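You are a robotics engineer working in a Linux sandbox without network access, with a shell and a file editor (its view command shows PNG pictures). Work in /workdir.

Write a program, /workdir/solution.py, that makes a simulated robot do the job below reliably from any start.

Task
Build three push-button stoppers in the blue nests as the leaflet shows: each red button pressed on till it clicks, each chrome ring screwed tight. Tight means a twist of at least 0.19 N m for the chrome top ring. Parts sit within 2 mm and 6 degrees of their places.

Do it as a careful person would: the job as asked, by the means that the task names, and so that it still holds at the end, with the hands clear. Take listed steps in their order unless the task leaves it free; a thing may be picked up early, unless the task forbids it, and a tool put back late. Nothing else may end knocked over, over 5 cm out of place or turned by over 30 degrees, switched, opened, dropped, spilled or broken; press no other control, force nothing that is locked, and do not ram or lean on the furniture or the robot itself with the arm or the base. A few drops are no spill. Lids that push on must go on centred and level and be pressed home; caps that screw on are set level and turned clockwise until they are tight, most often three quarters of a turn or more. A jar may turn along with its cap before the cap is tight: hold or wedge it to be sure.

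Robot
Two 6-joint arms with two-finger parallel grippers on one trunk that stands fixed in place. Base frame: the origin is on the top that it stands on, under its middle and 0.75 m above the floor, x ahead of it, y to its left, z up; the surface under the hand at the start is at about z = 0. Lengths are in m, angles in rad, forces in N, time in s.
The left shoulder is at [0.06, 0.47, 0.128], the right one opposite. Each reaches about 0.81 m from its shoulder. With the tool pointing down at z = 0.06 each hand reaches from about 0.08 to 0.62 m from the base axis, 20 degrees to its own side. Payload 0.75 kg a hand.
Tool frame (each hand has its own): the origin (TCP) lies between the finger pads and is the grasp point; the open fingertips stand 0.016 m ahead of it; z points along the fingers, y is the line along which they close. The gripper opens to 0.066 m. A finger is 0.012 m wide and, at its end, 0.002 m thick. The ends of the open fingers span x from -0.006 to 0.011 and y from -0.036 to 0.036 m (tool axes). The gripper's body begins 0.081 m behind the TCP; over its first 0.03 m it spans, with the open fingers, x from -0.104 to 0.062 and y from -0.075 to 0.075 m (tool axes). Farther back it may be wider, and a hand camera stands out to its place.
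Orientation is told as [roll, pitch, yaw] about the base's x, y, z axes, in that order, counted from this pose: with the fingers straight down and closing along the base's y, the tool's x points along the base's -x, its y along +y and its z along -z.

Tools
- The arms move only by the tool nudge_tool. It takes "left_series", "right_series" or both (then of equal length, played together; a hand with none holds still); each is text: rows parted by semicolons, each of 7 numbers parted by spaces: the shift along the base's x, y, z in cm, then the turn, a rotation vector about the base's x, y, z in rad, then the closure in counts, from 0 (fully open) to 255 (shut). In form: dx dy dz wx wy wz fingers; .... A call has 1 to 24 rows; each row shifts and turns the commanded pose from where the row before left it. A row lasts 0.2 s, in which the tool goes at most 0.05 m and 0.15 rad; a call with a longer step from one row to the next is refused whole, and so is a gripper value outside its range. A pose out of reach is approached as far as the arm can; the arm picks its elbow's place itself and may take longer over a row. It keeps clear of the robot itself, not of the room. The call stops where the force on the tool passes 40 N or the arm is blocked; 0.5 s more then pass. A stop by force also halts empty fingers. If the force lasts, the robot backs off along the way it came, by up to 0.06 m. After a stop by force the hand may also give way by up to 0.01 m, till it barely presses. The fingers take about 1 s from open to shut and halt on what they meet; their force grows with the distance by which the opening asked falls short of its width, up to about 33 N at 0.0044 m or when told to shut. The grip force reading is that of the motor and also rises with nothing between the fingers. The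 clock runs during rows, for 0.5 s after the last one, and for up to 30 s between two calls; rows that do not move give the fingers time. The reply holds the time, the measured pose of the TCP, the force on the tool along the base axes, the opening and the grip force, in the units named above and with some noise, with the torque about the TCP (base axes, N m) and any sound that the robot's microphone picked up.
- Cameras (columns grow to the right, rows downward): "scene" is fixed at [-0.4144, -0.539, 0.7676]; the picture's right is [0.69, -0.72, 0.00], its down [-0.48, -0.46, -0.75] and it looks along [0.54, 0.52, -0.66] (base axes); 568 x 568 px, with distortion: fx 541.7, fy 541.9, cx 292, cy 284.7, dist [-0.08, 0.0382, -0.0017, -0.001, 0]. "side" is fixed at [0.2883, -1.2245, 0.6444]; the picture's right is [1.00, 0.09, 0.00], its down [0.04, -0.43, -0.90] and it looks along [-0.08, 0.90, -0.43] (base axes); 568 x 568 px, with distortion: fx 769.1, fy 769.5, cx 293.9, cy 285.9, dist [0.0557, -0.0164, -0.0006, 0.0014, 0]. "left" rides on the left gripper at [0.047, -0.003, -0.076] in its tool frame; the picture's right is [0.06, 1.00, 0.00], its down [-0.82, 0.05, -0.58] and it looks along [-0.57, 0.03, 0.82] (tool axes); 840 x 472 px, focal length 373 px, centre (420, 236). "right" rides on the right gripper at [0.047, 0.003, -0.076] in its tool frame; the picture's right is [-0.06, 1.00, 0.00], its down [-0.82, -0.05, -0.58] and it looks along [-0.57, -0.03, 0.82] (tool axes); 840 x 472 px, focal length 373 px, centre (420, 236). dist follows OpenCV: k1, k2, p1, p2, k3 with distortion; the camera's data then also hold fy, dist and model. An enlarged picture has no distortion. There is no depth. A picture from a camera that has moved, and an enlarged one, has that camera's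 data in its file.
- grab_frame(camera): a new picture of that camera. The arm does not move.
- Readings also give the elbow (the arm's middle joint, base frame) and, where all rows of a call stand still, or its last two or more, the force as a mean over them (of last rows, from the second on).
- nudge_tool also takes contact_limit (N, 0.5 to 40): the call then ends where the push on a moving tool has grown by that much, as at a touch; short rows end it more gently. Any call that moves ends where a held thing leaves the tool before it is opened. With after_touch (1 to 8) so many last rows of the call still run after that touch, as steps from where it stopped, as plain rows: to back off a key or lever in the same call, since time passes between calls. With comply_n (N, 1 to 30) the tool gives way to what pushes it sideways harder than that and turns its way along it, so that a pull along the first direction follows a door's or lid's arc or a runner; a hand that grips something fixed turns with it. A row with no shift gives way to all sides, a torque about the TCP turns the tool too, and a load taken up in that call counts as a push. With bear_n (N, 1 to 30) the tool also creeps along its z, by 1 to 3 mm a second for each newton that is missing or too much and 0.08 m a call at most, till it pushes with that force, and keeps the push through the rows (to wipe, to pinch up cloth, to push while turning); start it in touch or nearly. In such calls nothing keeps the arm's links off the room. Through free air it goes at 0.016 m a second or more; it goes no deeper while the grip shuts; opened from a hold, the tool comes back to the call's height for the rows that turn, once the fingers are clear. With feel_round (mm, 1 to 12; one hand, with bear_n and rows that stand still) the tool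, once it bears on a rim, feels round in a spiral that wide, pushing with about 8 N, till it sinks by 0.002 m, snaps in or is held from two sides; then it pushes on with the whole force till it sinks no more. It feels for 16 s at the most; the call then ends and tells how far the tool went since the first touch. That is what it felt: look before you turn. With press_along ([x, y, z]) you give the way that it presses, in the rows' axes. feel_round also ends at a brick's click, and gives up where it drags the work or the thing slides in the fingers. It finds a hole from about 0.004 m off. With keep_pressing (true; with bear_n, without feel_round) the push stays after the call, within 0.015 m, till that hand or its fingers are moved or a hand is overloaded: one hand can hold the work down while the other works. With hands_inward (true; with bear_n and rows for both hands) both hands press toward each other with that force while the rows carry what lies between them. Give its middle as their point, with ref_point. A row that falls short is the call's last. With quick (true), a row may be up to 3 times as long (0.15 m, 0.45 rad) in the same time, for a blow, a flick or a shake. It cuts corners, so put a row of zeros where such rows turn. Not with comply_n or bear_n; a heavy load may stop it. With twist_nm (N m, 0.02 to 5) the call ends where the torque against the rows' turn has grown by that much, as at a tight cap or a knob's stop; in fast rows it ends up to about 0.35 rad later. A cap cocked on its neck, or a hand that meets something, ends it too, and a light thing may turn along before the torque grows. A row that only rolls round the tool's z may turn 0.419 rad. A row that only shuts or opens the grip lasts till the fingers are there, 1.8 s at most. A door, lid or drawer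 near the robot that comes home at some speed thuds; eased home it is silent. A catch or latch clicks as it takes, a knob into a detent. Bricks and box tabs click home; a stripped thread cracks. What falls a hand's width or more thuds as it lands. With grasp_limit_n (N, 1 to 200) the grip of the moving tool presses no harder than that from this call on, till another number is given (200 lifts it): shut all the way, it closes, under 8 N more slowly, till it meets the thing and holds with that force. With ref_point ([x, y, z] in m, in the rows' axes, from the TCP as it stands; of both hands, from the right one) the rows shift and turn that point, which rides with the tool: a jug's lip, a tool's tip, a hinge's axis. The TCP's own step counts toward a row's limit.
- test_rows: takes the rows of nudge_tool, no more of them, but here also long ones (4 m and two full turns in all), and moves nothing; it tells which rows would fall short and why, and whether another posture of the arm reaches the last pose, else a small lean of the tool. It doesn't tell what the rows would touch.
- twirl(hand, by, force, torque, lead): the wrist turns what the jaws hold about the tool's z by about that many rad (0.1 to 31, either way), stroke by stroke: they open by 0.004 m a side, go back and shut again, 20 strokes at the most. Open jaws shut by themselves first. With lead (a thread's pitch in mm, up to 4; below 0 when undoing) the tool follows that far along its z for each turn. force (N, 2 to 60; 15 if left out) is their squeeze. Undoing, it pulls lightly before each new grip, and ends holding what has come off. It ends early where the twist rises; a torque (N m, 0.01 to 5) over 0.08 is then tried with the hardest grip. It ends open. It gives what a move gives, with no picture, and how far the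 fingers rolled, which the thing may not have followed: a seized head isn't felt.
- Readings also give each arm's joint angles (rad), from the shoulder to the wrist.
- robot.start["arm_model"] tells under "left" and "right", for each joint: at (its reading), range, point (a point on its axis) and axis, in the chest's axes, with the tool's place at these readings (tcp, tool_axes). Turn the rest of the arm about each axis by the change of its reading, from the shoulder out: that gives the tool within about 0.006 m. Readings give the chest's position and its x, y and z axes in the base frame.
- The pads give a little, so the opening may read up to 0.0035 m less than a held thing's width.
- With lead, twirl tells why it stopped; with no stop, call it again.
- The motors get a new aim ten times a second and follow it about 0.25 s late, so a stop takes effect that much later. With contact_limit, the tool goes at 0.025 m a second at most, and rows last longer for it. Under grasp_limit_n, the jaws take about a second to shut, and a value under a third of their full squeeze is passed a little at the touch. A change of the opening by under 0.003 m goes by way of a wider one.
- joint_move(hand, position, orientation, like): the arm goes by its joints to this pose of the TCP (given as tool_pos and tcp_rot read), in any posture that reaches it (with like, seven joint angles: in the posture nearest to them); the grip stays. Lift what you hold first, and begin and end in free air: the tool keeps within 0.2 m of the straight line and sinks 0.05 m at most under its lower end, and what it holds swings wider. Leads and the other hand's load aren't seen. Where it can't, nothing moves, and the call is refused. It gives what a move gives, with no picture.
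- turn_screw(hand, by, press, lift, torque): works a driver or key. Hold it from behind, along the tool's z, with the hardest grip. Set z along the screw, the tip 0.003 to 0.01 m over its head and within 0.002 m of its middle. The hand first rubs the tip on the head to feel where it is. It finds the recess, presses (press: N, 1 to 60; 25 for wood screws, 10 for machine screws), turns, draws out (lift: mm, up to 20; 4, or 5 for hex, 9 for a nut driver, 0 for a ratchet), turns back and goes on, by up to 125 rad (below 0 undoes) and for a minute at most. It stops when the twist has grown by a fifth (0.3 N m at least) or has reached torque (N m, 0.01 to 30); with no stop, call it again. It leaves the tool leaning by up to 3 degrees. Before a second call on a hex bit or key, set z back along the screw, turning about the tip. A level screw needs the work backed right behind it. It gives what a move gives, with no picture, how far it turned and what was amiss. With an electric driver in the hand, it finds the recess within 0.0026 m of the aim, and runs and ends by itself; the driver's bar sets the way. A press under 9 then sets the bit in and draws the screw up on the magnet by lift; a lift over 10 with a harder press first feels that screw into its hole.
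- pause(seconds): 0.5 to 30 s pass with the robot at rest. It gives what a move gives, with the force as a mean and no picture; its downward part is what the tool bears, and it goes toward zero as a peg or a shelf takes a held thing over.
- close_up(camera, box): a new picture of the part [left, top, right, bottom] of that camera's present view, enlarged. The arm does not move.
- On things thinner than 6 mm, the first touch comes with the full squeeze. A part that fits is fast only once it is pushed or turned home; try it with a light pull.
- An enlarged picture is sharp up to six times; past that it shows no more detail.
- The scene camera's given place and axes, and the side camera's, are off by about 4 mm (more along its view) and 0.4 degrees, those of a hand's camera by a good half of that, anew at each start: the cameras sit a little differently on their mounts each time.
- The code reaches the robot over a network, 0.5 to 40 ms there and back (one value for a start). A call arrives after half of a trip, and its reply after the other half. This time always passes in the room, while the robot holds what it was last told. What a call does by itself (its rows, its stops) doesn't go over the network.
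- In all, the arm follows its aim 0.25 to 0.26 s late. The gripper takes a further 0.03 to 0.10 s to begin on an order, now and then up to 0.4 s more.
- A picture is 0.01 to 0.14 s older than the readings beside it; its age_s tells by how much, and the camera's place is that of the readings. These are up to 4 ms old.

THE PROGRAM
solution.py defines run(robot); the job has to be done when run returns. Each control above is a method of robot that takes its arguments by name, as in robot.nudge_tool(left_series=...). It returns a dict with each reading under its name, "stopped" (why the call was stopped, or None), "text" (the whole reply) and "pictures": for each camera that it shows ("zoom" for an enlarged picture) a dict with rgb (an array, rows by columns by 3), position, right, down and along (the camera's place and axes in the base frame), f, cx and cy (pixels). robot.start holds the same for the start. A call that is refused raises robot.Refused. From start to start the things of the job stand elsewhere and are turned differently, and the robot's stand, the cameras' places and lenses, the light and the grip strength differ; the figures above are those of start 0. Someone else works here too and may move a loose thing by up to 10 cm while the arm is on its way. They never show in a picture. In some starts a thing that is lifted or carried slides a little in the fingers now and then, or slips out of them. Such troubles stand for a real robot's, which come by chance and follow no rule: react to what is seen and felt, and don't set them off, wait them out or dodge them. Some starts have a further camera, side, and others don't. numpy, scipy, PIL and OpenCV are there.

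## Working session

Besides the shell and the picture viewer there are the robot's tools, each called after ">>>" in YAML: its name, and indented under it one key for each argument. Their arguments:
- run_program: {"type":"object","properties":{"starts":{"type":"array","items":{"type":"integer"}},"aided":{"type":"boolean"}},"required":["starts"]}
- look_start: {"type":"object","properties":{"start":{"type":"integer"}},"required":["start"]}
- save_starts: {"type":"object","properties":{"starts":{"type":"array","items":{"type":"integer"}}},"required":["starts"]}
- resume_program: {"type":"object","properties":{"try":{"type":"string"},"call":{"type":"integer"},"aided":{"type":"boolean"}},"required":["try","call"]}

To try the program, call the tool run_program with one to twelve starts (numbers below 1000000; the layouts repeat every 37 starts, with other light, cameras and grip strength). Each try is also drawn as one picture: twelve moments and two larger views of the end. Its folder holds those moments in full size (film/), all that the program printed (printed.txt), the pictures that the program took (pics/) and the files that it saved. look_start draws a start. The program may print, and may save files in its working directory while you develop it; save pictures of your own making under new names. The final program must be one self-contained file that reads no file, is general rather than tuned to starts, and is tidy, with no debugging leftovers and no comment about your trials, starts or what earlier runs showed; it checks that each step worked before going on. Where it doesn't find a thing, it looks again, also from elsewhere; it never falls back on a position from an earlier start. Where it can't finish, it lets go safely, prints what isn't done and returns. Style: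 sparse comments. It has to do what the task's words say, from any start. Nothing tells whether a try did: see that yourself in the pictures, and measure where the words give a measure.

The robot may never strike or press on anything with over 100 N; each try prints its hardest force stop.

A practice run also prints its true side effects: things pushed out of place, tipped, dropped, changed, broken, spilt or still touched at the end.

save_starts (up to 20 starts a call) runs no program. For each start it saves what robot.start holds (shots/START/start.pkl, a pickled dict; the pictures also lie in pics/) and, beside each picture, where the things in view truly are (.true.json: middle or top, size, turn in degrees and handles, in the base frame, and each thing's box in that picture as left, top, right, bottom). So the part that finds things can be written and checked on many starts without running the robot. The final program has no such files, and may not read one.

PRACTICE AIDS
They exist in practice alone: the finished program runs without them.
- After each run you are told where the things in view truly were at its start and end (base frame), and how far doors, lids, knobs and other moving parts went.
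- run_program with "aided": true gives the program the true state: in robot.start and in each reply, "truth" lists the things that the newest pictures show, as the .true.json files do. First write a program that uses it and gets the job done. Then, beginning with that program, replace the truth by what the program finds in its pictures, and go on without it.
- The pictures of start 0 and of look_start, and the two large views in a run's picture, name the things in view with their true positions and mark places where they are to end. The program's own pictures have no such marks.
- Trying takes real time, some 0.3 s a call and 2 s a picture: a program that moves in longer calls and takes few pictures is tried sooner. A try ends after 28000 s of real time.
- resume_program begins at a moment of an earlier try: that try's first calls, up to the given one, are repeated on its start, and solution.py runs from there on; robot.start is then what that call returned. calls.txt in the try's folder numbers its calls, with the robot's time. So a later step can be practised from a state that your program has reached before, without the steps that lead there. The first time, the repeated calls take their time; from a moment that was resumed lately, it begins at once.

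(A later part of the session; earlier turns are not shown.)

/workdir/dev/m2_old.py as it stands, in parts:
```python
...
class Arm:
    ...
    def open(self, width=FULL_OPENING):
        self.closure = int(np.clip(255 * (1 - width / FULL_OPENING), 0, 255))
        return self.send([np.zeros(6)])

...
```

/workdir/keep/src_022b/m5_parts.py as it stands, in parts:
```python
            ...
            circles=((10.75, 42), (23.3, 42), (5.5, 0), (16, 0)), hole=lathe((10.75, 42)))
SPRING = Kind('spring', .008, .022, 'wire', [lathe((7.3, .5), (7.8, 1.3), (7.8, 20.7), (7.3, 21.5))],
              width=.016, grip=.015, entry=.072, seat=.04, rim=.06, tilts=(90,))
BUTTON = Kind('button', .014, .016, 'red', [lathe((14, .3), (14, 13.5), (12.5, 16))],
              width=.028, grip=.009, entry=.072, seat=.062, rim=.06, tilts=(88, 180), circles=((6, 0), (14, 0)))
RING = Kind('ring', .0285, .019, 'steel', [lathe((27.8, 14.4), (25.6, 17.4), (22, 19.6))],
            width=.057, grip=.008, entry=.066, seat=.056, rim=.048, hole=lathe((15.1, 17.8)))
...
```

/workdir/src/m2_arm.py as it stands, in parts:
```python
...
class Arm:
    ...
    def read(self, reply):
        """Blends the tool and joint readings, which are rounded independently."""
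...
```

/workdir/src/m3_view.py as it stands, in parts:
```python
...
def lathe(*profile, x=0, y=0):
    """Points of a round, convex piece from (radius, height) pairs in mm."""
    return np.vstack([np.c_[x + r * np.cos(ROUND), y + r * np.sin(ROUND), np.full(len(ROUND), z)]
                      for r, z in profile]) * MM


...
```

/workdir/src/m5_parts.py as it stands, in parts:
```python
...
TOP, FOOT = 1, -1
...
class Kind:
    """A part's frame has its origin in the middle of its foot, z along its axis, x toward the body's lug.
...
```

```bash
cd /workdir; cat src/m5_parts.py; wc -l src/*.py
```

```text
# ---------------------------------------------------------------- parts

YAWS = np.radians(np.arange(0, 360, 15))
FAINT, SURE, CLEAR = .36, .55, .66
TOP, FOOT = 1, -1


def upright(pose):
    return pose[2, 2] > .985


def standing(pose):
    return abs(pose[2, 2]) > .985


def facing(view, pose):
    """1 where the camera looks straight at a part's top, -1 at its foot."""
    return pose[:3, 2] @ (view.eye - pose[:3, 3]) / np.linalg.norm(view.eye - pose[:3, 3])


@dataclass(eq=False)
class Kind:
    """A part's frame has its origin in the middle of its foot, z along its axis, x toward the body's lug.

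    Heights are those of the foot, over the table: where it meets the stack (entry) and where it belongs (seat).
    The fingertips stay above the rim. A fallen part rests with its axis near one of the tilts, in degrees.
    Circles are further edges, as radius and height in mm and the end they are seen from. Where a chrome side
    mirrors the mat, only the crown shows the part's colour."""
    name: str
    radius: float
    height: float
    colour: str
    pieces: list
    width: float
    grip: float
    entry: float
    seat: float
    rim: float
    tilts: tuple = ()
    circles: tuple = ()
    hole: np.ndarray = None
    crown: np.ndarray = None

    @property
    def coloured(self):
        return self.pieces if self.crown is None else [self.crown]

    def lowest(self, pose):
        return carry(pose, np.vstack([*self.pieces, [0, 0, 0]]))[:, 2].min()

    def rest(self, tilt, yaw):
        """The pose at that tilt on the table, with its middle over the origin."""
        pose = turn(z=yaw) @ turn(y=np.radians(tilt)) @ shift(z=-self.height / 2)
        return raised(pose, -self.lowest(pose))

    def rests(self, tilt):
        return [self.rest(tilt, yaw) for yaw in (YAWS if tilt % 180 else [0])]

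    def outline(self, view, pose, any_ground=False):
        inner = view.colours[self.colour]
        outer = np.ones_like(inner) if any_ground and self.colour in ('steel', 'grey') else 1 - inner
        for piece in self.coloured:
            points, normals = silhouette(view, pose, piece)
            for other in self.coloured:
                if other is not piece and len(points):
                    bare = covered(view, pose, points, other) < -.5
                    points, normals = points[bare], normals[bare]
            yield points, normals, inner, outer
        if self.hole is not None and facing(view, pose) > .3:
            points, normals = silhouette(view, pose, self.hole)
            yield points, -normals, inner, np.ones_like(inner) if self.colour == 'grey' else outer

    def edges(self, view, pose):
        """Like the outline, but whatever the colours, and with the edges where the part shows against itself."""
        eye, anything = carry(inverse(pose), view.eye)[2], np.ones_like(view.clear)
        circles = [lathe((radius, z)) for radius, z, end in self.circles if (eye - z * MM) * end > .03]

        def depth(piece):
            return max(piece[:, 2].min() - eye, eye - piece[:, 2].max())

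        for line in self.pieces + circles:
            points, normals = silhouette(view, pose, line)
            for piece in self.pieces:
                if depth(piece) < depth(line) - .001 and len(points):
                    bare = covered(view, pose, points, piece) < -.5
                    points, normals = points[bare], normals[bare]
            yield points, normals, anything, anything


VALVE = Kind('valve', .015, .062, 'steel', [lathe((15, 1.5), (15, 4)), lathe((5, 4), (5, 60), (3, 62))],
             width=.01, grip=.042, entry=.033, seat=.01, rim=.033, tilts=(100, 87), circles=((15, 0, FOOT),))
GASKET = Kind('gasket', .0145, .004, 'orange', [lathe((14.5, 0), (14.5, 3.2))],
              width=.029, grip=.001, entry=.072, seat=.014, rim=.033, tilts=(90, 65, 42, 20),
              circles=((6.5, 3.5, TOP), (6.5, 0, FOOT)))
BODY = Kind('body', .027, .042, 'grey', [lathe((25.5, 21), (27, 23), (27, 32), (25.5, 34)),
                                           lathe((24.2, 34), (24.2, 40.5), (23.3, 42)), lathe((16.2, 0), (16.2, 20))],
            width=.054, grip=.029, entry=.072, seat=.018, rim=.033, tilts=(90, 62, 180, 166),
            circles=((10.75, 42, TOP), (23.3, 42, TOP), (5.5, 0, FOOT), (16, 0, FOOT)), hole=lathe((10.75, 42)))
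SPRING = Kind('ring', .0285, .019, 'steel', [lathe((28.3, 0), (28.3, 13.5), (25.6, 17.4), (22, 19.6))],
            width=.057, grip=.008, entry=.066, seat=.056, rim=.048, tilts=(90, 180),
            circles=((15.1, 17.8, TOP), (15.1, 17.8, FOOT), (25.3, 0, FOOT)), hole=lathe((15.1, 17.8)),
            crown=lathe((27.8, 14.4), (25.6, 17.4), (22, 19.6)))
KINDS = VALVE, GASKET, BODY, SPRING, BUTTON, RING
REVERSIBLE = GASKET, SPRING


@dataclass(eq=False)
class Part:
    kind: Kind
    pose: np.ndarray
    quality: float = 0
    lug_seen: bool = False

    @property
    def middle(self):
        return carry(self.pose, [0, 0, self.kind.height / 2])

    @property
    def post(self):
        """The upright cylinder round it: x, y, radius, top."""
        points = carry(self.pose, np.vstack(self.kind.pieces))
        return [*self.middle[:2], np.linalg.norm((points - self.middle)[:, :2], axis=1).max(), points[:, 2].max()]

    def update(self, seen):
        """Takes over a new sighting; the lug keeps its heading if that does not show it."""
        if self.lug_seen and not seen.lug_seen and distance(self.middle, seen.middle) < .006:
            seen.pose[:3, :3], seen.lug_seen = self.pose[:3, :3], True
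        self.kind, self.pose, self.lug_seen = seen.kind, seen.pose, seen.lug_seen
        self.quality = max(min(seen.quality, 1), self.quality)

    def meets(self, other):
        return distance(self.middle, other.middle) < max(self.kind.radius, other.kind.radius, .016)

    def lies_like(self, other):
        cosine = self.pose[:3, 2] @ other.pose[:3, 2]
        aligned = (abs(cosine) if self.kind in REVERSIBLE else cosine) > .97
        return aligned and self.kind is other.kind and abs(self.middle - other.middle).max() < .012


def surest(parts, quality):
    return sorted((part for part in parts if part.quality > quality), key=lambda part: -part.quality)


def hide(view, part):
    for piece in part.kind.pieces:
        view.blank(view.clear, carry(part.pose, piece), 2)


def coloured_places(view, kind, rest, cells):
    """Those places on the table where a picture has enough of a part's colour."""
    inner = view.colours[kind.colour]
    window = int(kind.radius * 1.6 * view.focal / view.eye[2]) + 3
    uv = view.project(cells + [0, 0, carry(rest, kind.coloured[0])[:, 2].mean()]).astype(int)
    shown = (uv >= 0).all(1) & (uv < inner.shape[::-1]).all(1) & (np.linalg.norm(cells - view.eye, axis=1) < .52)
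    cells, uv = cells[shown], uv[shown]
    return cells[cv2.blur(inner * view.clear, (window, window))[uv[:, 1], uv[:, 0]] > .2][:30000]


def likely_places(view, kind, rest, cells):
    """Scores places on the table by the colours just inside and outside the outline a part would have there."""
    if not len(cells):
        return []
    inner, corners = view.colours[kind.colour], carry(rest, np.vstack(kind.coloured if upright(rest) else kind.pieces)[::3])
    ways = np.c_[np.cos(ROUND[::3]), np.sin(ROUND[::3]), np.zeros(16)]
    slant = (cells - view.eye)[:, :2] / (view.eye[2] - corners[:, 2].mean())
    sectors, sector = np.unique(np.round(slant * 8), axis=0, return_inverse=True)
    reach = ways @ corners.T + (sectors / 8 @ ways[:, :2].T)[..., None] * corners[:, 2]
    rim = cells[:, None] + corners[reach.argmax(2)][sector.ravel()]
    margin = ways * np.maximum(np.linalg.norm(cells - view.eye, axis=1), .2)[:, None, None]
    inside, outside = view.project(rim - margin * .01), view.project(rim + margin * .0175)
    seen = sample(view.clear, inside) * sample(view.clear, outside)
    score = (sample(inner, inside) * (1 - sample(inner, outside)) * seen).sum(1) / np.maximum(seen.sum(1), 13)
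    places = []
    while score.max() > .42 and len(places) < 8:
        best = cells[score.argmax()]
        places.append((score.max(), shift(*best) @ rest))
        score[np.linalg.norm(cells - best, axis=1) < kind.radius * 1.5] = 0
    return places


def share(view, pose, points, colour):
    """Mean of a colour over those points of a part that the fingers do not hide."""
    uv = view.project(carry(pose, points))[None]
    seen = sample(view.clear, uv)
    return (sample(view.colours[colour], uv) * seen).sum() / max(seen.sum(), 1)


def footprint(view, kind, pose):
    outside = np.ones_like(view.clear)
    for piece in kind.pieces:
        view.blank(outside, carry(pose, piece), 0)
    return 1 - outside


def filling(view, mask, colour):
    return (colour * view.clear * mask).sum() / max(mask.sum(), 1)


def overlap(view, kind, pose):
    """How much more of a part's colour lies inside its outline than in a band round it."""
    inside, size = footprint(view, kind, pose), 2 * int(.004 * view.focal / np.linalg.norm(pose[:3, 3] - view.eye)) + 1
    colour = cv2.morphologyEx(view.colours[kind.colour], cv2.MORPH_CLOSE, np.ones((size // 2, size // 2)))
    return filling(view, inside, colour) - filling(view, cv2.dilate(inside, np.ones((size, size))) - inside, colour)


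def contrast(view, kind, pose, moves=np.zeros((1, 3)), blur=1):
    """How much of a part's edges, after each of some moves, lies along edges in the picture."""
    light = cv2.GaussianBlur(np.log(view.image + 12), (0, 0), blur)
    points, normals = (np.vstack(column)[::blur] for column in list(zip(*kind.edges(view, pose)))[:2])
    uv = view.project(carry(pose, points) + moves[:, None])
    across, along = (np.linalg.norm(sample(light, uv + step) - sample(light, uv - step), axis=2)
                     for step in (1.5 * blur * normals, 1.5 * blur * normals[:, ::-1] * [1, -1]))
    return (ramp(across - along, .02, .15) * sample(view.clear, uv)).mean(1)


def dimple(view, pose, height):
    """How much darker than the rest the middle of a button's face gets."""
    middle, rest = (sample(view.image, view.project(carry(pose, lathe(*((r, height) for r in radii))))[None])[0, :, 0]
                    for radii in ((2, 3, 4, 5, 6), (9, 10)))
    return 1 - np.percentile(middle + 8, 5) / np.percentile(rest + 8, 10)


def ripple(view, pose):
    """How strongly the brightness along a lying spring follows the pitch of its coils."""
    along = np.linspace(.002, .02, 37)
    light = np.log(sample(view.image, view.project(raised(pose, .007)[:3, 3] + along[:, None] * pose[:3, 2])[None])[0, :, 0] + 8)
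    return abs(np.mean((light - light.mean()) * np.exp(2j * np.pi * along / .0045)))


def looks_right(view, kind, pose):
    if kind is BODY and upright(pose):
        return share(view, pose, lathe((6, 42), (14, 42), (20, 42), (26, 32)), 'black') > .45
    if kind is BODY:
        return filling(view, footprint(view, kind, pose), view.colours['steel']) < .26
    if kind is RING and upright(pose):
        return share(view, pose, lathe((20, 19), (24, 18)), 'steel') > .45 > share(view, pose, lathe((5, 17), (10, 17)), 'steel')
    if kind is VALVE:
        points = lathe((2, 20), (2, 35), (2, 50), (10, 4))
        return share(view, pose, points, 'grey') > .75 and share(view, pose, points, 'steel') > .4
    if kind is BUTTON and abs(facing(view, pose)) > .3:
        foot = facing(view, pose) < 0
        return (dimple(view, pose, 0 if foot else 16) > .25) == foot
    return kind is not SPRING or upright(pose) or abs(facing(view, pose)) > .7 or ripple(view, pose) > .1


def locate(view, kind, guess):
    """Fits a part that rests on the table near the guess."""
    spread = [.004, .004, .0005] + ([1e-5] * 3 if abs(guess[2, 2]) > .99 else [.02, .02, .15])
    scale = view.focal / np.linalg.norm(guess[:3, 3] - view.eye)
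    return fit_outline(view, kind.outline, guess, spread, (round(.003 * scale) + 1, 3, 2))


def slide(view, kind, guess):
    """The part where, round about the guess, its edges best match the picture's."""
    moves = np.array([[x, y, 0] for x, y in product(range(-30, 31, 2), repeat=2)]) * MM
    scores = contrast(view, kind, guess, moves, 2)
    return Part(kind, shift(*moves[scores.argmax()]) @ guess, scores.max())


def locate_edges(view, kind, guess):
    """Fits a part by its edges, whatever it lies on or leans against; a spring's wire has no steady edge."""
    if kind is SPRING:
        return locate(view, kind, guess)
    spread = [.003, .003, .001] + ([1e-5] * 3 if abs(guess[2, 2]) > .99 else [.08, .08, .15])
    return fit_outline(view, kind.edges, guess, spread, (5, 3, 2, 2))


def turned_to_lug(view, pose, doubt=9):
    """The body's pose with x toward the white mark on its lug, or None if the mark is not seen."""
    angles = np.radians(np.arange(360))
    ways = np.c_[np.cos(angles), np.sin(angles), np.zeros(360)]
    uv = view.project(carry(pose, np.array([ways * radius + [0, 0, .0332] for radius in (.029, .030, .031, .033)])))
    grey = (sample(view.colours['grey'], uv[:3]) * sample(view.clear, uv[:3])).min(0)
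    red = sample(view.image, uv)[..., 0] + 8
    light, tip = np.log(red[:3].mean(0)), np.log(red[3])
    flanks = np.max([np.min([np.roll(ring, side * k) for k in steps], axis=0)
                     for ring, steps in ((light, (5, 6, 7)), (tip, (3, 4, 5))) for side in (-1, 1)], axis=0)
    score = (light - flanks) * grey * np.exp(-.5 * (wrapped(angles) / doubt) ** 2)
    k = score.argmax()
    if score[k] < .45:
        return None
    near = np.arange(-6, 7)
    weight = np.maximum(light[(k + near) % 360] - (light[k] + flanks[k]) / 2, 0)
    return pose @ turn(z=np.radians(k + near @ weight / weight.sum()))


def sighting(view, kind, pose, quality):
    lug = turned_to_lug(view, pose) if kind is BODY and upright(pose) else None
    return Part(kind, pose, quality) if lug is None else Part(kind, lug, quality + .2, True)


def appraise(view, kind, guess):
    """The part near a guess, rated by how well a close picture bears it out."""
    fit = locate_edges(view, kind, guess)
    if kind is SPRING:
        quality = overlap(view, kind, fit.pose) + .3 * min(fit.support - .25, .3)
    else:
        coloured = ramp(filling(view, footprint(view, kind, fit.pose), view.colours[kind.colour]), .1, .35)
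        quality = coloured * (contrast(view, kind, fit.pose)[0] + fit.support) / 2 + .04 * standing(fit.pose)
    return sighting(view, kind, fit.pose, quality) if looks_right(view, kind, fit.pose) else Part(kind, fit.pose)


def locate_held(view, kind, held, doubt, reaches, any_ground=False):
    """Fits a part between the fingers, which may have slid along the pads or swung between them."""
    guess, axes, spread = view.tool @ held, view.tool[:3, :3], np.zeros((6, 6))
    spread[:3, :3] = axes * [doubt, .0006, doubt]
    spread[3:, 3:] = axes * [.004, 15 * doubt, .004]
    spread[:3, 3:] = np.cross(spread[3:, 3:].T, guess[:3, 3] - carry(view.tool, PAD)).T
    return fit_outline(view, lambda *at: kind.outline(*at, any_ground), guess, spread, reaches)


STEM = lathe((5, 14), (5, 70), (3, 72))


def locate_stem(view, nest):
    def outline(view, pose):
        points, normals = silhouette(view, pose, STEM, 2)
        upper = points[:, 2] > .031
        yield points[upper], normals[upper], view.colours['grey'], np.ones_like(view.clear)

    return fit_outline(view, outline, nest, [.002, .002, .0002, 1e-5, 1e-5, 1e-5], (8, 4, 2, 2))


def shows_seated(view, kind, seat):
    """Whether a picture shows a part in its place on the stack."""
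    nest = raised(seat, -kind.seat)
    if kind is VALVE:
        stem = locate_stem(view, nest)
        return stem.support > .45 and distance(stem.pose[:, 3], nest[:, 3]) < .003
    if kind in (GASKET, SPRING):
        face, colour = (lathe((9, 18), (11, 18)), 'brown') if kind is GASKET else (lathe((7, 61)), 'wire')
        shown = (covered(view, nest, face, STEM) < -2) & (kind is SPRING or covered(view, nest, face, lathe((18, 33))) > 1)
        return share(view, nest, face[shown], colour) > .4 if shown.any() else False
    fit = fit_outline(view, lambda *at: kind.outline(*at, kind is not BUTTON), seat,
                      [.0015, .0015, .003, .02, .02, 1e-5], (8, 4, 2, 2))
    if fit.support < (.3 if kind is RING else .55) or abs(fit.pose - seat)[:3, 3].max() > .003:
        return False
    if kind is BODY:
        lug = turned_to_lug(view, fit.pose)
        return lug is not None and abs(wrapped(heading(lug[:, 0]) - heading(seat[:, 0]))) < .1
    return kind is BUTTON or share(view, fit.pose, lathe((20, 19), (24, 18)), 'steel') > .45
    18 src/dev_drop.py
    28 src/dev_fault.py
    76 src/dev_log.py
    18 src/dev_state.py
   114 src/m1_geom.py
   144 src/m2_arm.py
   169 src/m3_view.py
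   118 src/m4_jig.py
   343 src/m5_parts.py
   319 src/m6_station.py
   207 src/m7_plan.py
   424 src/m8_job.py
   142 src/t_asm.py
    20 src/t_data.py
    36 src/t_drop.py
    26 src/t_pos.py
    21 src/t_step.py
    33 src/t_tight.py
  2256 total
```

```bash
cd /workdir; python3 - <<'E'
p='src/m5_parts.py'
s=open(p).read()
s=s.replace("SPRING = Kind('ring',", """SPRING = Kind('spring', .008, .022, 'wire', [lathe((7.3, .5), (7.8, 1.3), (7.8, 20.7), (7.3, 21.5))],
              width=.016, grip=.015, entry=.072, seat=.04, rim=.06, tilts=(90,))
BUTTON = Kind('button', .014, .016, 'red', [lathe((14, .3), (14, 13.5), (12.5, 16))],
              width=.028, grip=.009, entry=.072, seat=.062, rim=.06, tilts=(88, 180), circles=((6, 0, FOOT), (14, 0, FOOT)))
RING = Kind('ring',""")
open(p,'w').write(s)
E
diff keep/src_022b/m5_parts.py src/m5_parts.py | head -80; cat dev/i3.py; cat src/m6_station.py
```

```text
6a7
> TOP, FOOT = 1, -1
28c29,30
<     Circles are further edges on its top or foot, as (radius, height) in mm."""
---
>     Circles are further edges, as radius and height in mm and the end they are seen from. Where a chrome side
>     mirrors the mat, only the crown shows the part's colour."""
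41a44,48
>     crown: np.ndarray = None
> 
>     @property
>     def coloured(self):
>         return self.pieces if self.crown is None else [self.crown]
57c64
<         for piece in self.pieces:
---
>         for piece in self.coloured:
59c66
<             for other in self.pieces:
---
>             for other in self.coloured:
71c78
<         circles = [lathe((radius, z)) for radius, z in self.circles if (eye - z * MM) * np.sign(z * MM - self.height / 2) > .03]
---
>         circles = [lathe((radius, z)) for radius, z, end in self.circles if (eye - z * MM) * end > .03]
86c93
<              width=.01, grip=.042, entry=.033, seat=.01, rim=.033, tilts=(100, 87), circles=((15, 0),))
---
>              width=.01, grip=.042, entry=.033, seat=.01, rim=.033, tilts=(100, 87), circles=((15, 0, FOOT),))
88c95,96
<               width=.029, grip=.001, entry=.072, seat=.014, rim=.033, tilts=(90, 65, 42, 20), circles=((6.5, 3.5), (6.5, 0)))
---
>               width=.029, grip=.001, entry=.072, seat=.014, rim=.033, tilts=(90, 65, 42, 20),
>               circles=((6.5, 3.5, TOP), (6.5, 0, FOOT)))
92c100
<             circles=((10.75, 42), (23.3, 42), (5.5, 0), (16, 0)), hole=lathe((10.75, 42)))
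---
>             circles=((10.75, 42, TOP), (23.3, 42, TOP), (5.5, 0, FOOT), (16, 0, FOOT)), hole=lathe((10.75, 42)))
96,98c104,108
<               width=.028, grip=.009, entry=.072, seat=.062, rim=.06, tilts=(88, 180), circles=((6, 0), (14, 0)))
< RING = Kind('ring', .0285, .019, 'steel', [lathe((27.8, 14.4), (25.6, 17.4), (22, 19.6))],
<             width=.057, grip=.008, entry=.066, seat=.056, rim=.048, hole=lathe((15.1, 17.8)))
---
>               width=.028, grip=.009, entry=.072, seat=.062, rim=.06, tilts=(88, 180), circles=((6, 0, FOOT), (14, 0, FOOT)))
> RING = Kind('ring', .0285, .019, 'steel', [lathe((28.3, 0), (28.3, 13.5), (25.6, 17.4), (22, 19.6))],
>             width=.057, grip=.008, entry=.066, seat=.056, rim=.048, tilts=(90, 180),
>             circles=((15.1, 17.8, TOP), (15.1, 17.8, FOOT), (25.3, 0, FOOT)), hole=lathe((15.1, 17.8)),
>             crown=lathe((27.8, 14.4), (25.6, 17.4), (22, 19.6)))
149c159
<     uv = view.project(cells + [0, 0, carry(rest, kind.pieces[0])[:, 2].mean()]).astype(int)
---
>     uv = view.project(cells + [0, 0, carry(rest, kind.coloured[0])[:, 2].mean()]).astype(int)
159c169
<     inner, corners = view.colours[kind.colour], carry(rest, np.vstack(kind.pieces)[::3])
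---
>     inner, corners = view.colours[kind.colour], carry(rest, np.vstack(kind.coloured if upright(rest) else kind.pieces)[::3])
231c241
<     if kind is RING:
---
>     if kind is RING and upright(pose):
exec(open('/workdir/dev/off.py').read())
tl=lambda p: np.degrees(np.arccos(p[2,2].clip(-1,1)))
F=[o for o in pickle.load(open('/workdir/dev/fallen.pkl','rb')) if o['kind']=='ring' and o['over']]
R=Run('022_start86')
F+=[dict(run=R.name,n=d['n'],c=d['tags']['part_at']['at'],tilt=180) for d in R.views if 'part_at' in d['tags'] and d['n']>1060 and d['tags']['part_at']['quality']>.6][:4]
last=None
for x in pickle.load(open('/workdir/dev/sights.pkl','rb')):
    if x['kind']=='ring' and x['run'][:3]=='022' and (last is None or x['n']!=last+3): F.append(dict(run=x['run'],n=x['n'],c=Part(RING,x['pose']).middle,tilt=0))
    last=x['n']
ims=[]
for o in F:
    R=Run(o['run']); v=R.view(o['n']); S=R.S; S.hide_known(v)
    best={}
    for t in (0,90,180):
        g=surest([slide(v,RING,shift(*o['c'][:2])@r) for r in RING.rests(t)],0)[:4]
        best[t]=max((appraise(v,RING,p.pose) for p in g),key=lambda p:p.quality)
    p=max(best.values(),key=lambda p:p.quality)
    seen=[round(float(q.quality),2) for q in S.standing_parts(v,RING) if q.meets(p)]
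    print(o['run'][1:3],o['run'][9:],o['n'],o['tilt'],{t:round(float(b.quality),2) for t,b in best.items()},round(tl(p.pose)),((p.middle-o['c'])*1e3),seen,'' if abs(tl(p.pose)-o['tilt'])<12 else 'WRONG')
    if len(ims)<18: ims.append(crop_at(v,o['c'],85,1.3,[(RING.edges,p.pose,(0,0,255))]))
sheet(ims,6)


# ---------------------------------------------------------------- the station

HAND_SPHERES = np.array([[0, 60, -96, 18], [0, -60, -96, 18], [0, 0, -108, 35], [50, 0, -85, 16], [-80, 0, -114, 30],
                         [0, 0, -160, 40], [0, 0, -200, 42]]) * MM
FINGER_SPHERES = np.array([[6, 20, -52, 24], [5, 9, -20, 15], [4, 4, 0, 9], [4, 1, 11, 5]]) * MM


def hand_spheres(opening):
    fingers = [(FINGER_SPHERES + [0, opening / 2, 0, 0]) * [1, side, 1, 1] for side in (-1, 1)]
    return np.vstack([HAND_SPHERES, *fingers])


def from_box(points, low, high):
    return np.linalg.norm(np.maximum(np.maximum(low - points, points - high), 0), axis=-1)


def from_rod(points, a, b):
    a, b = np.array(a), np.array(b)
    along = np.clip((points - a) @ (b - a) / ((b - a) @ (b - a)), 0, 1)
    return np.linalg.norm(points - a - along[:, None] * (b - a), axis=1)


def from_posts(points, posts):
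    """Distances to upright cylinders given as (x, y, radius, top)."""
    sideways = np.linalg.norm(points[:, None, :2] - posts[:, :2], axis=2) - posts[:, 2]
    above = points[:, 2:] - posts[:, 3]
    return np.hypot(np.maximum(sideways, 0), np.maximum(above, 0)) + np.minimum(np.maximum(sideways, above), 0)


def kept_above(arm, q, height):
    pose = arm.pose_at(q)
    lifted = arm.solve(raised(pose, height - pose[2, 3])) if pose[2, 3] < height - .002 else None
    return q if lifted is None else lifted


ALONG_LEAFLET = np.arange(-.36, .4, .01)
PEGS = np.array([[.04, y, 0] for y in (.21, .28, .35)])
ON_PEG = shift(z=.034)
ROBOT_FEET = np.array([[-.005, 0, .052, .07], [.06, .47, .085, .2], [.06, -.47, .085, .2],
                       [.06, .47, .1, .008], [.06, -.47, .1, .008]])


class Station:
    """Both arms, the fixtures round the jig, and where the loose parts were last seen."""

    def __init__(self, robot):
        self.robot = robot
        self.arms = [Arm(robot, name) for name in SHOULDER]
        self.jig = None
        self.leaflet, self.paper = (-.3, .34), np.zeros(len(ALONG_LEAFLET))
        self.loose, self.places, self.fitted = [], None, [0, 0, 0]
        self.cells = np.array([[x, y, .01] for x in np.arange(-.06, .68, .02) for y in np.arange(-.6, .62, .02)])

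    def nest(self, index):
        return self.jig @ shift(y=(index - 1) * NEST_PITCH * MM)

    def needs(self, kind):
        return min(self.fitted) <= KINDS.index(kind)

    def from_furniture(self, points):
        local = carry(inverse(self.jig), points)
        x, y, z = local.T
        leaflet = np.maximum(from_box(local, [.19, self.leaflet[0], 0], [1, self.leaflet[1], .265]), .868 * (.19 - x) + .497 * z)
        cartons = from_box(np.c_[x, abs(y + .015), z], [.255, .38, 0], [1, .55, .075])
        return np.min([leaflet, cartons, .37 - x, .6 - y, from_rod(points, [0, 0, .04], [-.25, 0, .7]) - .03], axis=0)

    def note_leaflet(self, view):
        """Narrows down where the leaflet stands, from where its foot hides the mat."""
        points = carry(self.jig, [[.2, y, .018] for y in ALONG_LEAFLET])
        uv = view.project(points)[None]
        seen = sample(view.clear, uv)[0] * (np.linalg.norm(points - view.eye, axis=1) < .6)
        inside = ((ALONG_LEAFLET - carry(inverse(self.jig), view.eye)[1]) * (ALONG_LEAFLET - .03) > 0)
        self.paper += seen * (sample(view.colours['steel'], uv)[0] * inside - sample(view.colours['mat'], uv)[0])
        score = np.convolve(np.clip(self.paper, -1, 1), np.ones(41), 'same')
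        likely = ALONG_LEAFLET[(score > score.max() - 1.5) & (abs(ALONG_LEAFLET - .03) < .13)]
        if len(likely):
            self.leaflet = likely[0] - .21, likely[-1] + .21

    def stacks(self):
        """The nests, their pins and what has been fitted, as upright cylinders."""
        posts = []
        for index, count in enumerate(self.fitted):
            pieces = [(0, 0, .026, NEST_TOP), (-.031, .009, .003, .047), (-.031, -.009, .003, .047)]
            pieces += [(0, 0, kind.radius, kind.seat + kind.height) for kind in KINDS[:count]]
            posts += [[*carry(self.nest(index), [x, y, 0])[:2], radius, top] for x, y, radius, top in pieces]
        return posts

    def posts(self, away_from=None):
        """What stands on the table, leaving out the thing at a given point."""
        pegs = [[*peg[:2], .008, .046] for peg in carry(self.jig, PEGS)]
        posts = np.vstack([ROBOT_FEET, pegs, self.stacks(), *(part.post for part in self.loose)])
        return posts if away_from is None else posts[np.linalg.norm(posts[:, :2] - away_from[:2], axis=1) > .008]

    def clearance(self, arm, q, opening, posts):
        """Smallest gap between the hand and anything round it."""
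        if q is None:
            return -np.inf
        spheres = hand_spheres(opening)
        points = carry(arm.pose_at(q), spheres[:, :3])
        elbow = carry(shift(*SHOULDER[arm.name]) @ turn(z=q[0]) @ turn(y=q[1]), [0, 0, .3])
        gaps = np.min([self.from_furniture(points), from_posts(points, posts).min(1),
                       from_rod(points, SHOULDER[arm.name], elbow) - .03], axis=0) - spheres[:, 3]
        over_table = (points[:, 2] - spheres[:, 3])[:len(HAND_SPHERES)]
        return min(gaps.min(), over_table.min(), self.from_furniture(elbow[None])[0] - .03)

    def allows(self, arm, pose, margin=.015):
        return self.clearance(arm, arm.solve(pose), FULL_OPENING, self.posts()) > margin

    def travel(self, arm, goal, rest=2):
        """Goes through free air, drawn in toward the shoulder where the direct way is tight."""
        target = arm.solve(goal)
        if target is None:
            raise Failed(f'the {arm.name} arm cannot reach that far')
        drawn_in = joints_for(arm.name, tool_pose(SHOULDER[arm.name] + [.28, 0, .06]))
        first, last = (np.r_[q[0], drawn_in[1:5], q[5]] for q in (arm.q, target))
        best = -np.inf, None
        for stops in ([target], [last, target], [first, target], [first, last, target]):
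            path, here = [], arm.q
            for q in stops:
                length = np.linalg.norm(forward(arm.name, q)[:3, 3] - forward(arm.name, here)[:3, 3])
                turning = max(abs(q - here).max(), abs(q[0] - q[5] - here[0] + here[5]))
                path += list(np.linspace(here, q, int(max(length / .036, turning / .125)) + 2)[1:])
                here = q
            path = [kept_above(arm, q, min(arm.pose[2, 3], goal[2, 3])) for q in path]
            gaps = [1] if self.jig is None else [self.clearance(arm, q, arm.width, self.posts()) for q in [arm.q] + path]
            score = min(gaps) - min(gaps[0], gaps[-1], .025)
            if score > best[0]:
                best = score, path
            if score > -.002:
                break
        reply = arm.follow(best[1], rest)
        if reply['stopped'] or np.linalg.norm(step_between(arm.pose, goal)[:3]) > .04:
            raise Failed(f'the {arm.name} arm was stopped on its way: {reply["stopped"]}')

    def home(self, arm):
        return tool_pose(SHOULDER[arm.name] * [1, .97, 1] + [.22, 0, .1])

    def park(self, arm):
        if np.linalg.norm(step_between(arm.pose, self.home(arm))[:3]) > .03:
            self.travel(arm, self.home(arm), rest=0)

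    def call_in(self, arm):
        for other in self.arms:
            if other is not arm:
                self.park(other)

    def look_from(self, arm, pose):
        self.call_in(arm)
        arm.set_opening(FULL_OPENING)
        self.travel(arm, pose)
        return arm.look()

    def calibrate(self):
        calibration = None
        for arm in self.arms:
            side = np.sign(SHOULDER[arm.name][1])
            for x, y in ((.28, .21), (.24, .14), (.33, .26), (.2, .26), (.33, .14)):
                view = self.look_from(arm, tool_pose([x, side * y, .26], -side * np.pi / 2, .26))
                guess = find_jig(view)
                if guess is not None:
                    trial = calibration or Calibration(self.arms, guess)
                    if trial.add(view, guess):
                        calibration, self.jig = trial, trial.jig
                        break
            else:
                raise Failed('the jig was not found')
            good = 0
            for yaw, lean, gap in ((0, 0, .25), (1.3, .3, .25), (2.7, -.25, .21), (1.5, 0, .2), (0, .6, .3),
                                   (-1.4, 0, .2), (-2.7, -.1, .2), (-.8, .3, .22)):
                for index in (1, 1 + side):
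                    point = carry(self.nest(index), [0, 0, NEST_TOP])
                    pose = tool_pose(point, heading(point - SHOULDER[arm.name]) + yaw, lean)
                    pose = pose @ shift(.28 * gap - .047, 0, .076 - .96 * gap)
                    if self.allows(arm, pose):
                        view = self.look_from(arm, pose)
                        good += calibration.add(view, align_jig(view, self.jig))
                        self.jig = calibration.jig
                        if good > 2:
                            self.note_leaflet(view)
                        break
            if good < 4:
                raise Failed(f'the {arm.name} camera could not be calibrated on the jig')

    def in_sight(self, camera):
        """Which table cells a camera shows closely enough, past the open fingers."""
        local = carry(inverse(camera), self.cells)
        u, v = (local[:, :2] / np.maximum(local[:, 2:], .01)).T
        past_fingers = (v < -.27 + .15 * np.maximum(abs(u) - .4, 0)) | (abs(u) < .2 + .3 * (v + .1))
        return (abs(u) < .85) & (v > -.55) & (v < .25) & past_fingers & (np.linalg.norm(local, axis=1) < .47)

    def lookouts(self, arm):
        for bearing in np.radians(np.arange(-110, 41, 25)) * np.sign(SHOULDER[arm.name][1]):
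            for radius in (.2, .3, .4, .48):
                point = carry(shift(*SHOULDER[arm.name]) @ turn(z=bearing), [radius, 0, .1])
                for yaw in (-2.8, -1.9, -1, 0, 1, 1.9, 2.8):
                    for lean in (0, .3):
                        pose = tool_pose(point, bearing + yaw, lean)
                        if self.allows(arm, pose, .04):
                            yield pose

    def survey(self, near=None):
        """Yields pictures of the table: always from where most is unseen, and first near a given point."""
        unseen = (self.from_furniture(self.cells) > .01) & (from_posts(self.cells, ROBOT_FEET).min(1) > 0)
        unseen &= np.min([np.linalg.norm(self.cells[:, :2] - point[:2], axis=1) for point in SHOULDER.values()], 0) < .66
        weight = np.ones(len(self.cells)) if near is None else 1 / (.01 + ((self.cells - near)[:, :2] ** 2).sum(1)) ** 3
        options = [(arm, pose, self.in_sight(pose @ arm.mount)) for arm in self.arms for pose in self.lookouts(arm)]

        def worth(option):
            arm, pose, cells = option
            effort = 4 + abs(arm.solve(pose) - arm.q).max() + 2 * (arm is not active)
            return weight[cells & unseen].sum() / effort if (cells & unseen).sum() > 3 else 0

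        while True:
            active = max(self.arms, key=lambda arm: distance(arm.pose[:, 3], self.home(arm)[:, 3]))
            arm, pose, cells = best = max(options, key=worth)
            if not worth(best):
                return
            view = self.look_from(arm, pose)
            self.observe(view)
            unseen &= ~cells
            yield view

    def floor(self, point):
        """Height of the table or of the plate that lies on it."""
        x, y, _ = carry(inverse(self.jig), point)
        if abs(x + .008) < .05 and abs(y) < .135:
            return .01
        return .006 if abs(x - .037) < .025 and abs(abs(y) - .28) < .1 else 0

    def guesses(self, view, kind, rests):
        """Scored poses at which a picture may show a part in one of these rests."""
        if self.places is None:
            places = np.array(np.meshgrid(np.arange(-.1, .72, .002), np.arange(-.66, .68, .002), 0)).reshape(3, -1).T
            taken = np.vstack([ROBOT_FEET[1:] * [1, 1, .8, 1], [[*self.nest(k)[:2, 3], .024, 1] for k in range(3)]])
            self.places = places[(self.from_furniture(places) > .004) & (from_posts(places, taken).min(1) > .004)]
        places = coloured_places(view, kind, rests[0], self.places)
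        for rest in rests:
            for score, guess in likely_places(view, kind, rest, places):
                if self.from_furniture(np.linspace(guess[:3, 3], view.eye, 12)).min() > 0:
                    rise = (view.eye - guess[:3, 3]) / (view.eye[2] - guess[2, 3])
                    floor = 0 if rest is ON_PEG else self.floor(carry(guess, [0, 0, kind.height / 2]) + .006 * rise)
                    yield score, shift(*floor * rise) @ guess

    def hide_known(self, view, parts=()):
        """Masks the stacks and some loose parts until the view's next update."""
        for x, y, radius, top in np.array(self.stacks()) / MM:
            view.blank(view.clear, lathe((radius, 10), (radius, top), x=x, y=y))
        for part in parts:
            hide(view, part)

    def standing_parts(self, view, kind):
        found = []
        for rest in [ON_PEG] * (kind is GASKET) + [shift()]:
            for score, guess in self.guesses(view, kind, [rest]):
                on_peg = rest is ON_PEG and min(distance(guess[:, 3], peg) for peg in carry(self.jig, PEGS)) < .012
                fit = locate(view, kind, guess)
                if fit.support > .45 and score * fit.support > .3 and looks_right(view, kind, fit.pose):
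                    found.append(sighting(view, kind, fit.pose, score * fit.support + .3 * on_peg))
        return surest(found, FAINT)

    def blotches(self, view, kind):
        """Poses at which a fallen part would cover what a picture has of its colour."""
        return surest([Part(kind, guess, overlap(view, kind, guess)) for tilt in kind.tilts
                       for _, guess in self.guesses(view, kind, kind.rests(tilt))], FAINT)

    def part_at(self, view, kind, point, seen):
        """The part, standing or fallen, that a picture from above shows best near a point."""
        if kind is SPRING:
            guesses = [part for part in self.blotches(view, kind) if distance(part.middle, point) < .04]
        else:
            floors = {self.floor(point + [x, y, 0]) for x, y in product((-.02, 0, .02), repeat=2)}
            guesses = [slide(view, kind, shift(*point[:2], floor) @ rest)
                       for floor in floors for tilt in (0, *kind.tilts) for rest in kind.rests(tilt)]
        parts = [appraise(view, kind, guess.pose) for guess in seen + surest(guesses, 0)[:10]]
        return max(parts, key=lambda part: part.quality, default=Part(kind, shift(*point)))

    def leads(self, kind, known, near, quality):
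        """Yields what may be further parts of a kind, and at last places on the plate, where pale parts hardly show."""
        for view in self.survey(near):
            fresh = [part for part in self.stock(kind, 0) if part not in known]
            self.forget(*fresh)
            self.hide_known(view, surest(self.loose, .7))
            yield from fresh + [part for part in surest(self.blotches(view, kind), quality) if looks_right(view, kind, part.pose)]
        for x, y in product((-.035, .025), (-.12, -.06, 0, .06, .12)):
            yield Part(kind, self.jig @ shift(x, y, .01))

    def observe(self, view):
        """Notes the standing parts that a picture shows, doubts those that it should show, and returns the former."""
        seen = []
        self.hide_known(view)
        for kind in filter(self.needs, (GASKET, BUTTON, BODY, RING, VALVE, SPRING)):
            for part in self.standing_parts(view, kind):
                if view.shows(part.middle) or all(kind is not other.kind for other in seen):
                    seen.append(self.remember(part))
                    hide(view, part)
        for part in [part for part in self.loose if part not in seen and upright(part.pose)]:
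            rim = carry(part.pose, lathe((part.kind.radius / MM, part.kind.height / 2 / MM)))
            if np.linalg.norm(part.middle - view.eye) < .3 and view.shows(rim):
                part.quality -= .25
        self.loose = [part for part in self.loose if part.quality > FAINT]
        view.update()
        return seen

    def remember(self, part):
        for known in self.loose:
            if known.meets(part):
                if upright(known.pose) and (known.kind is part.kind or part.quality > known.quality):
                    known.update(part)
                return known
        self.loose.append(part)
        return part

    def forget(self, *parts):
        self.loose = [part for part in self.loose if part not in parts]

    def stock(self, kind, quality=SURE):
        return surest([part for part in self.loose if part.kind is kind], quality)
```

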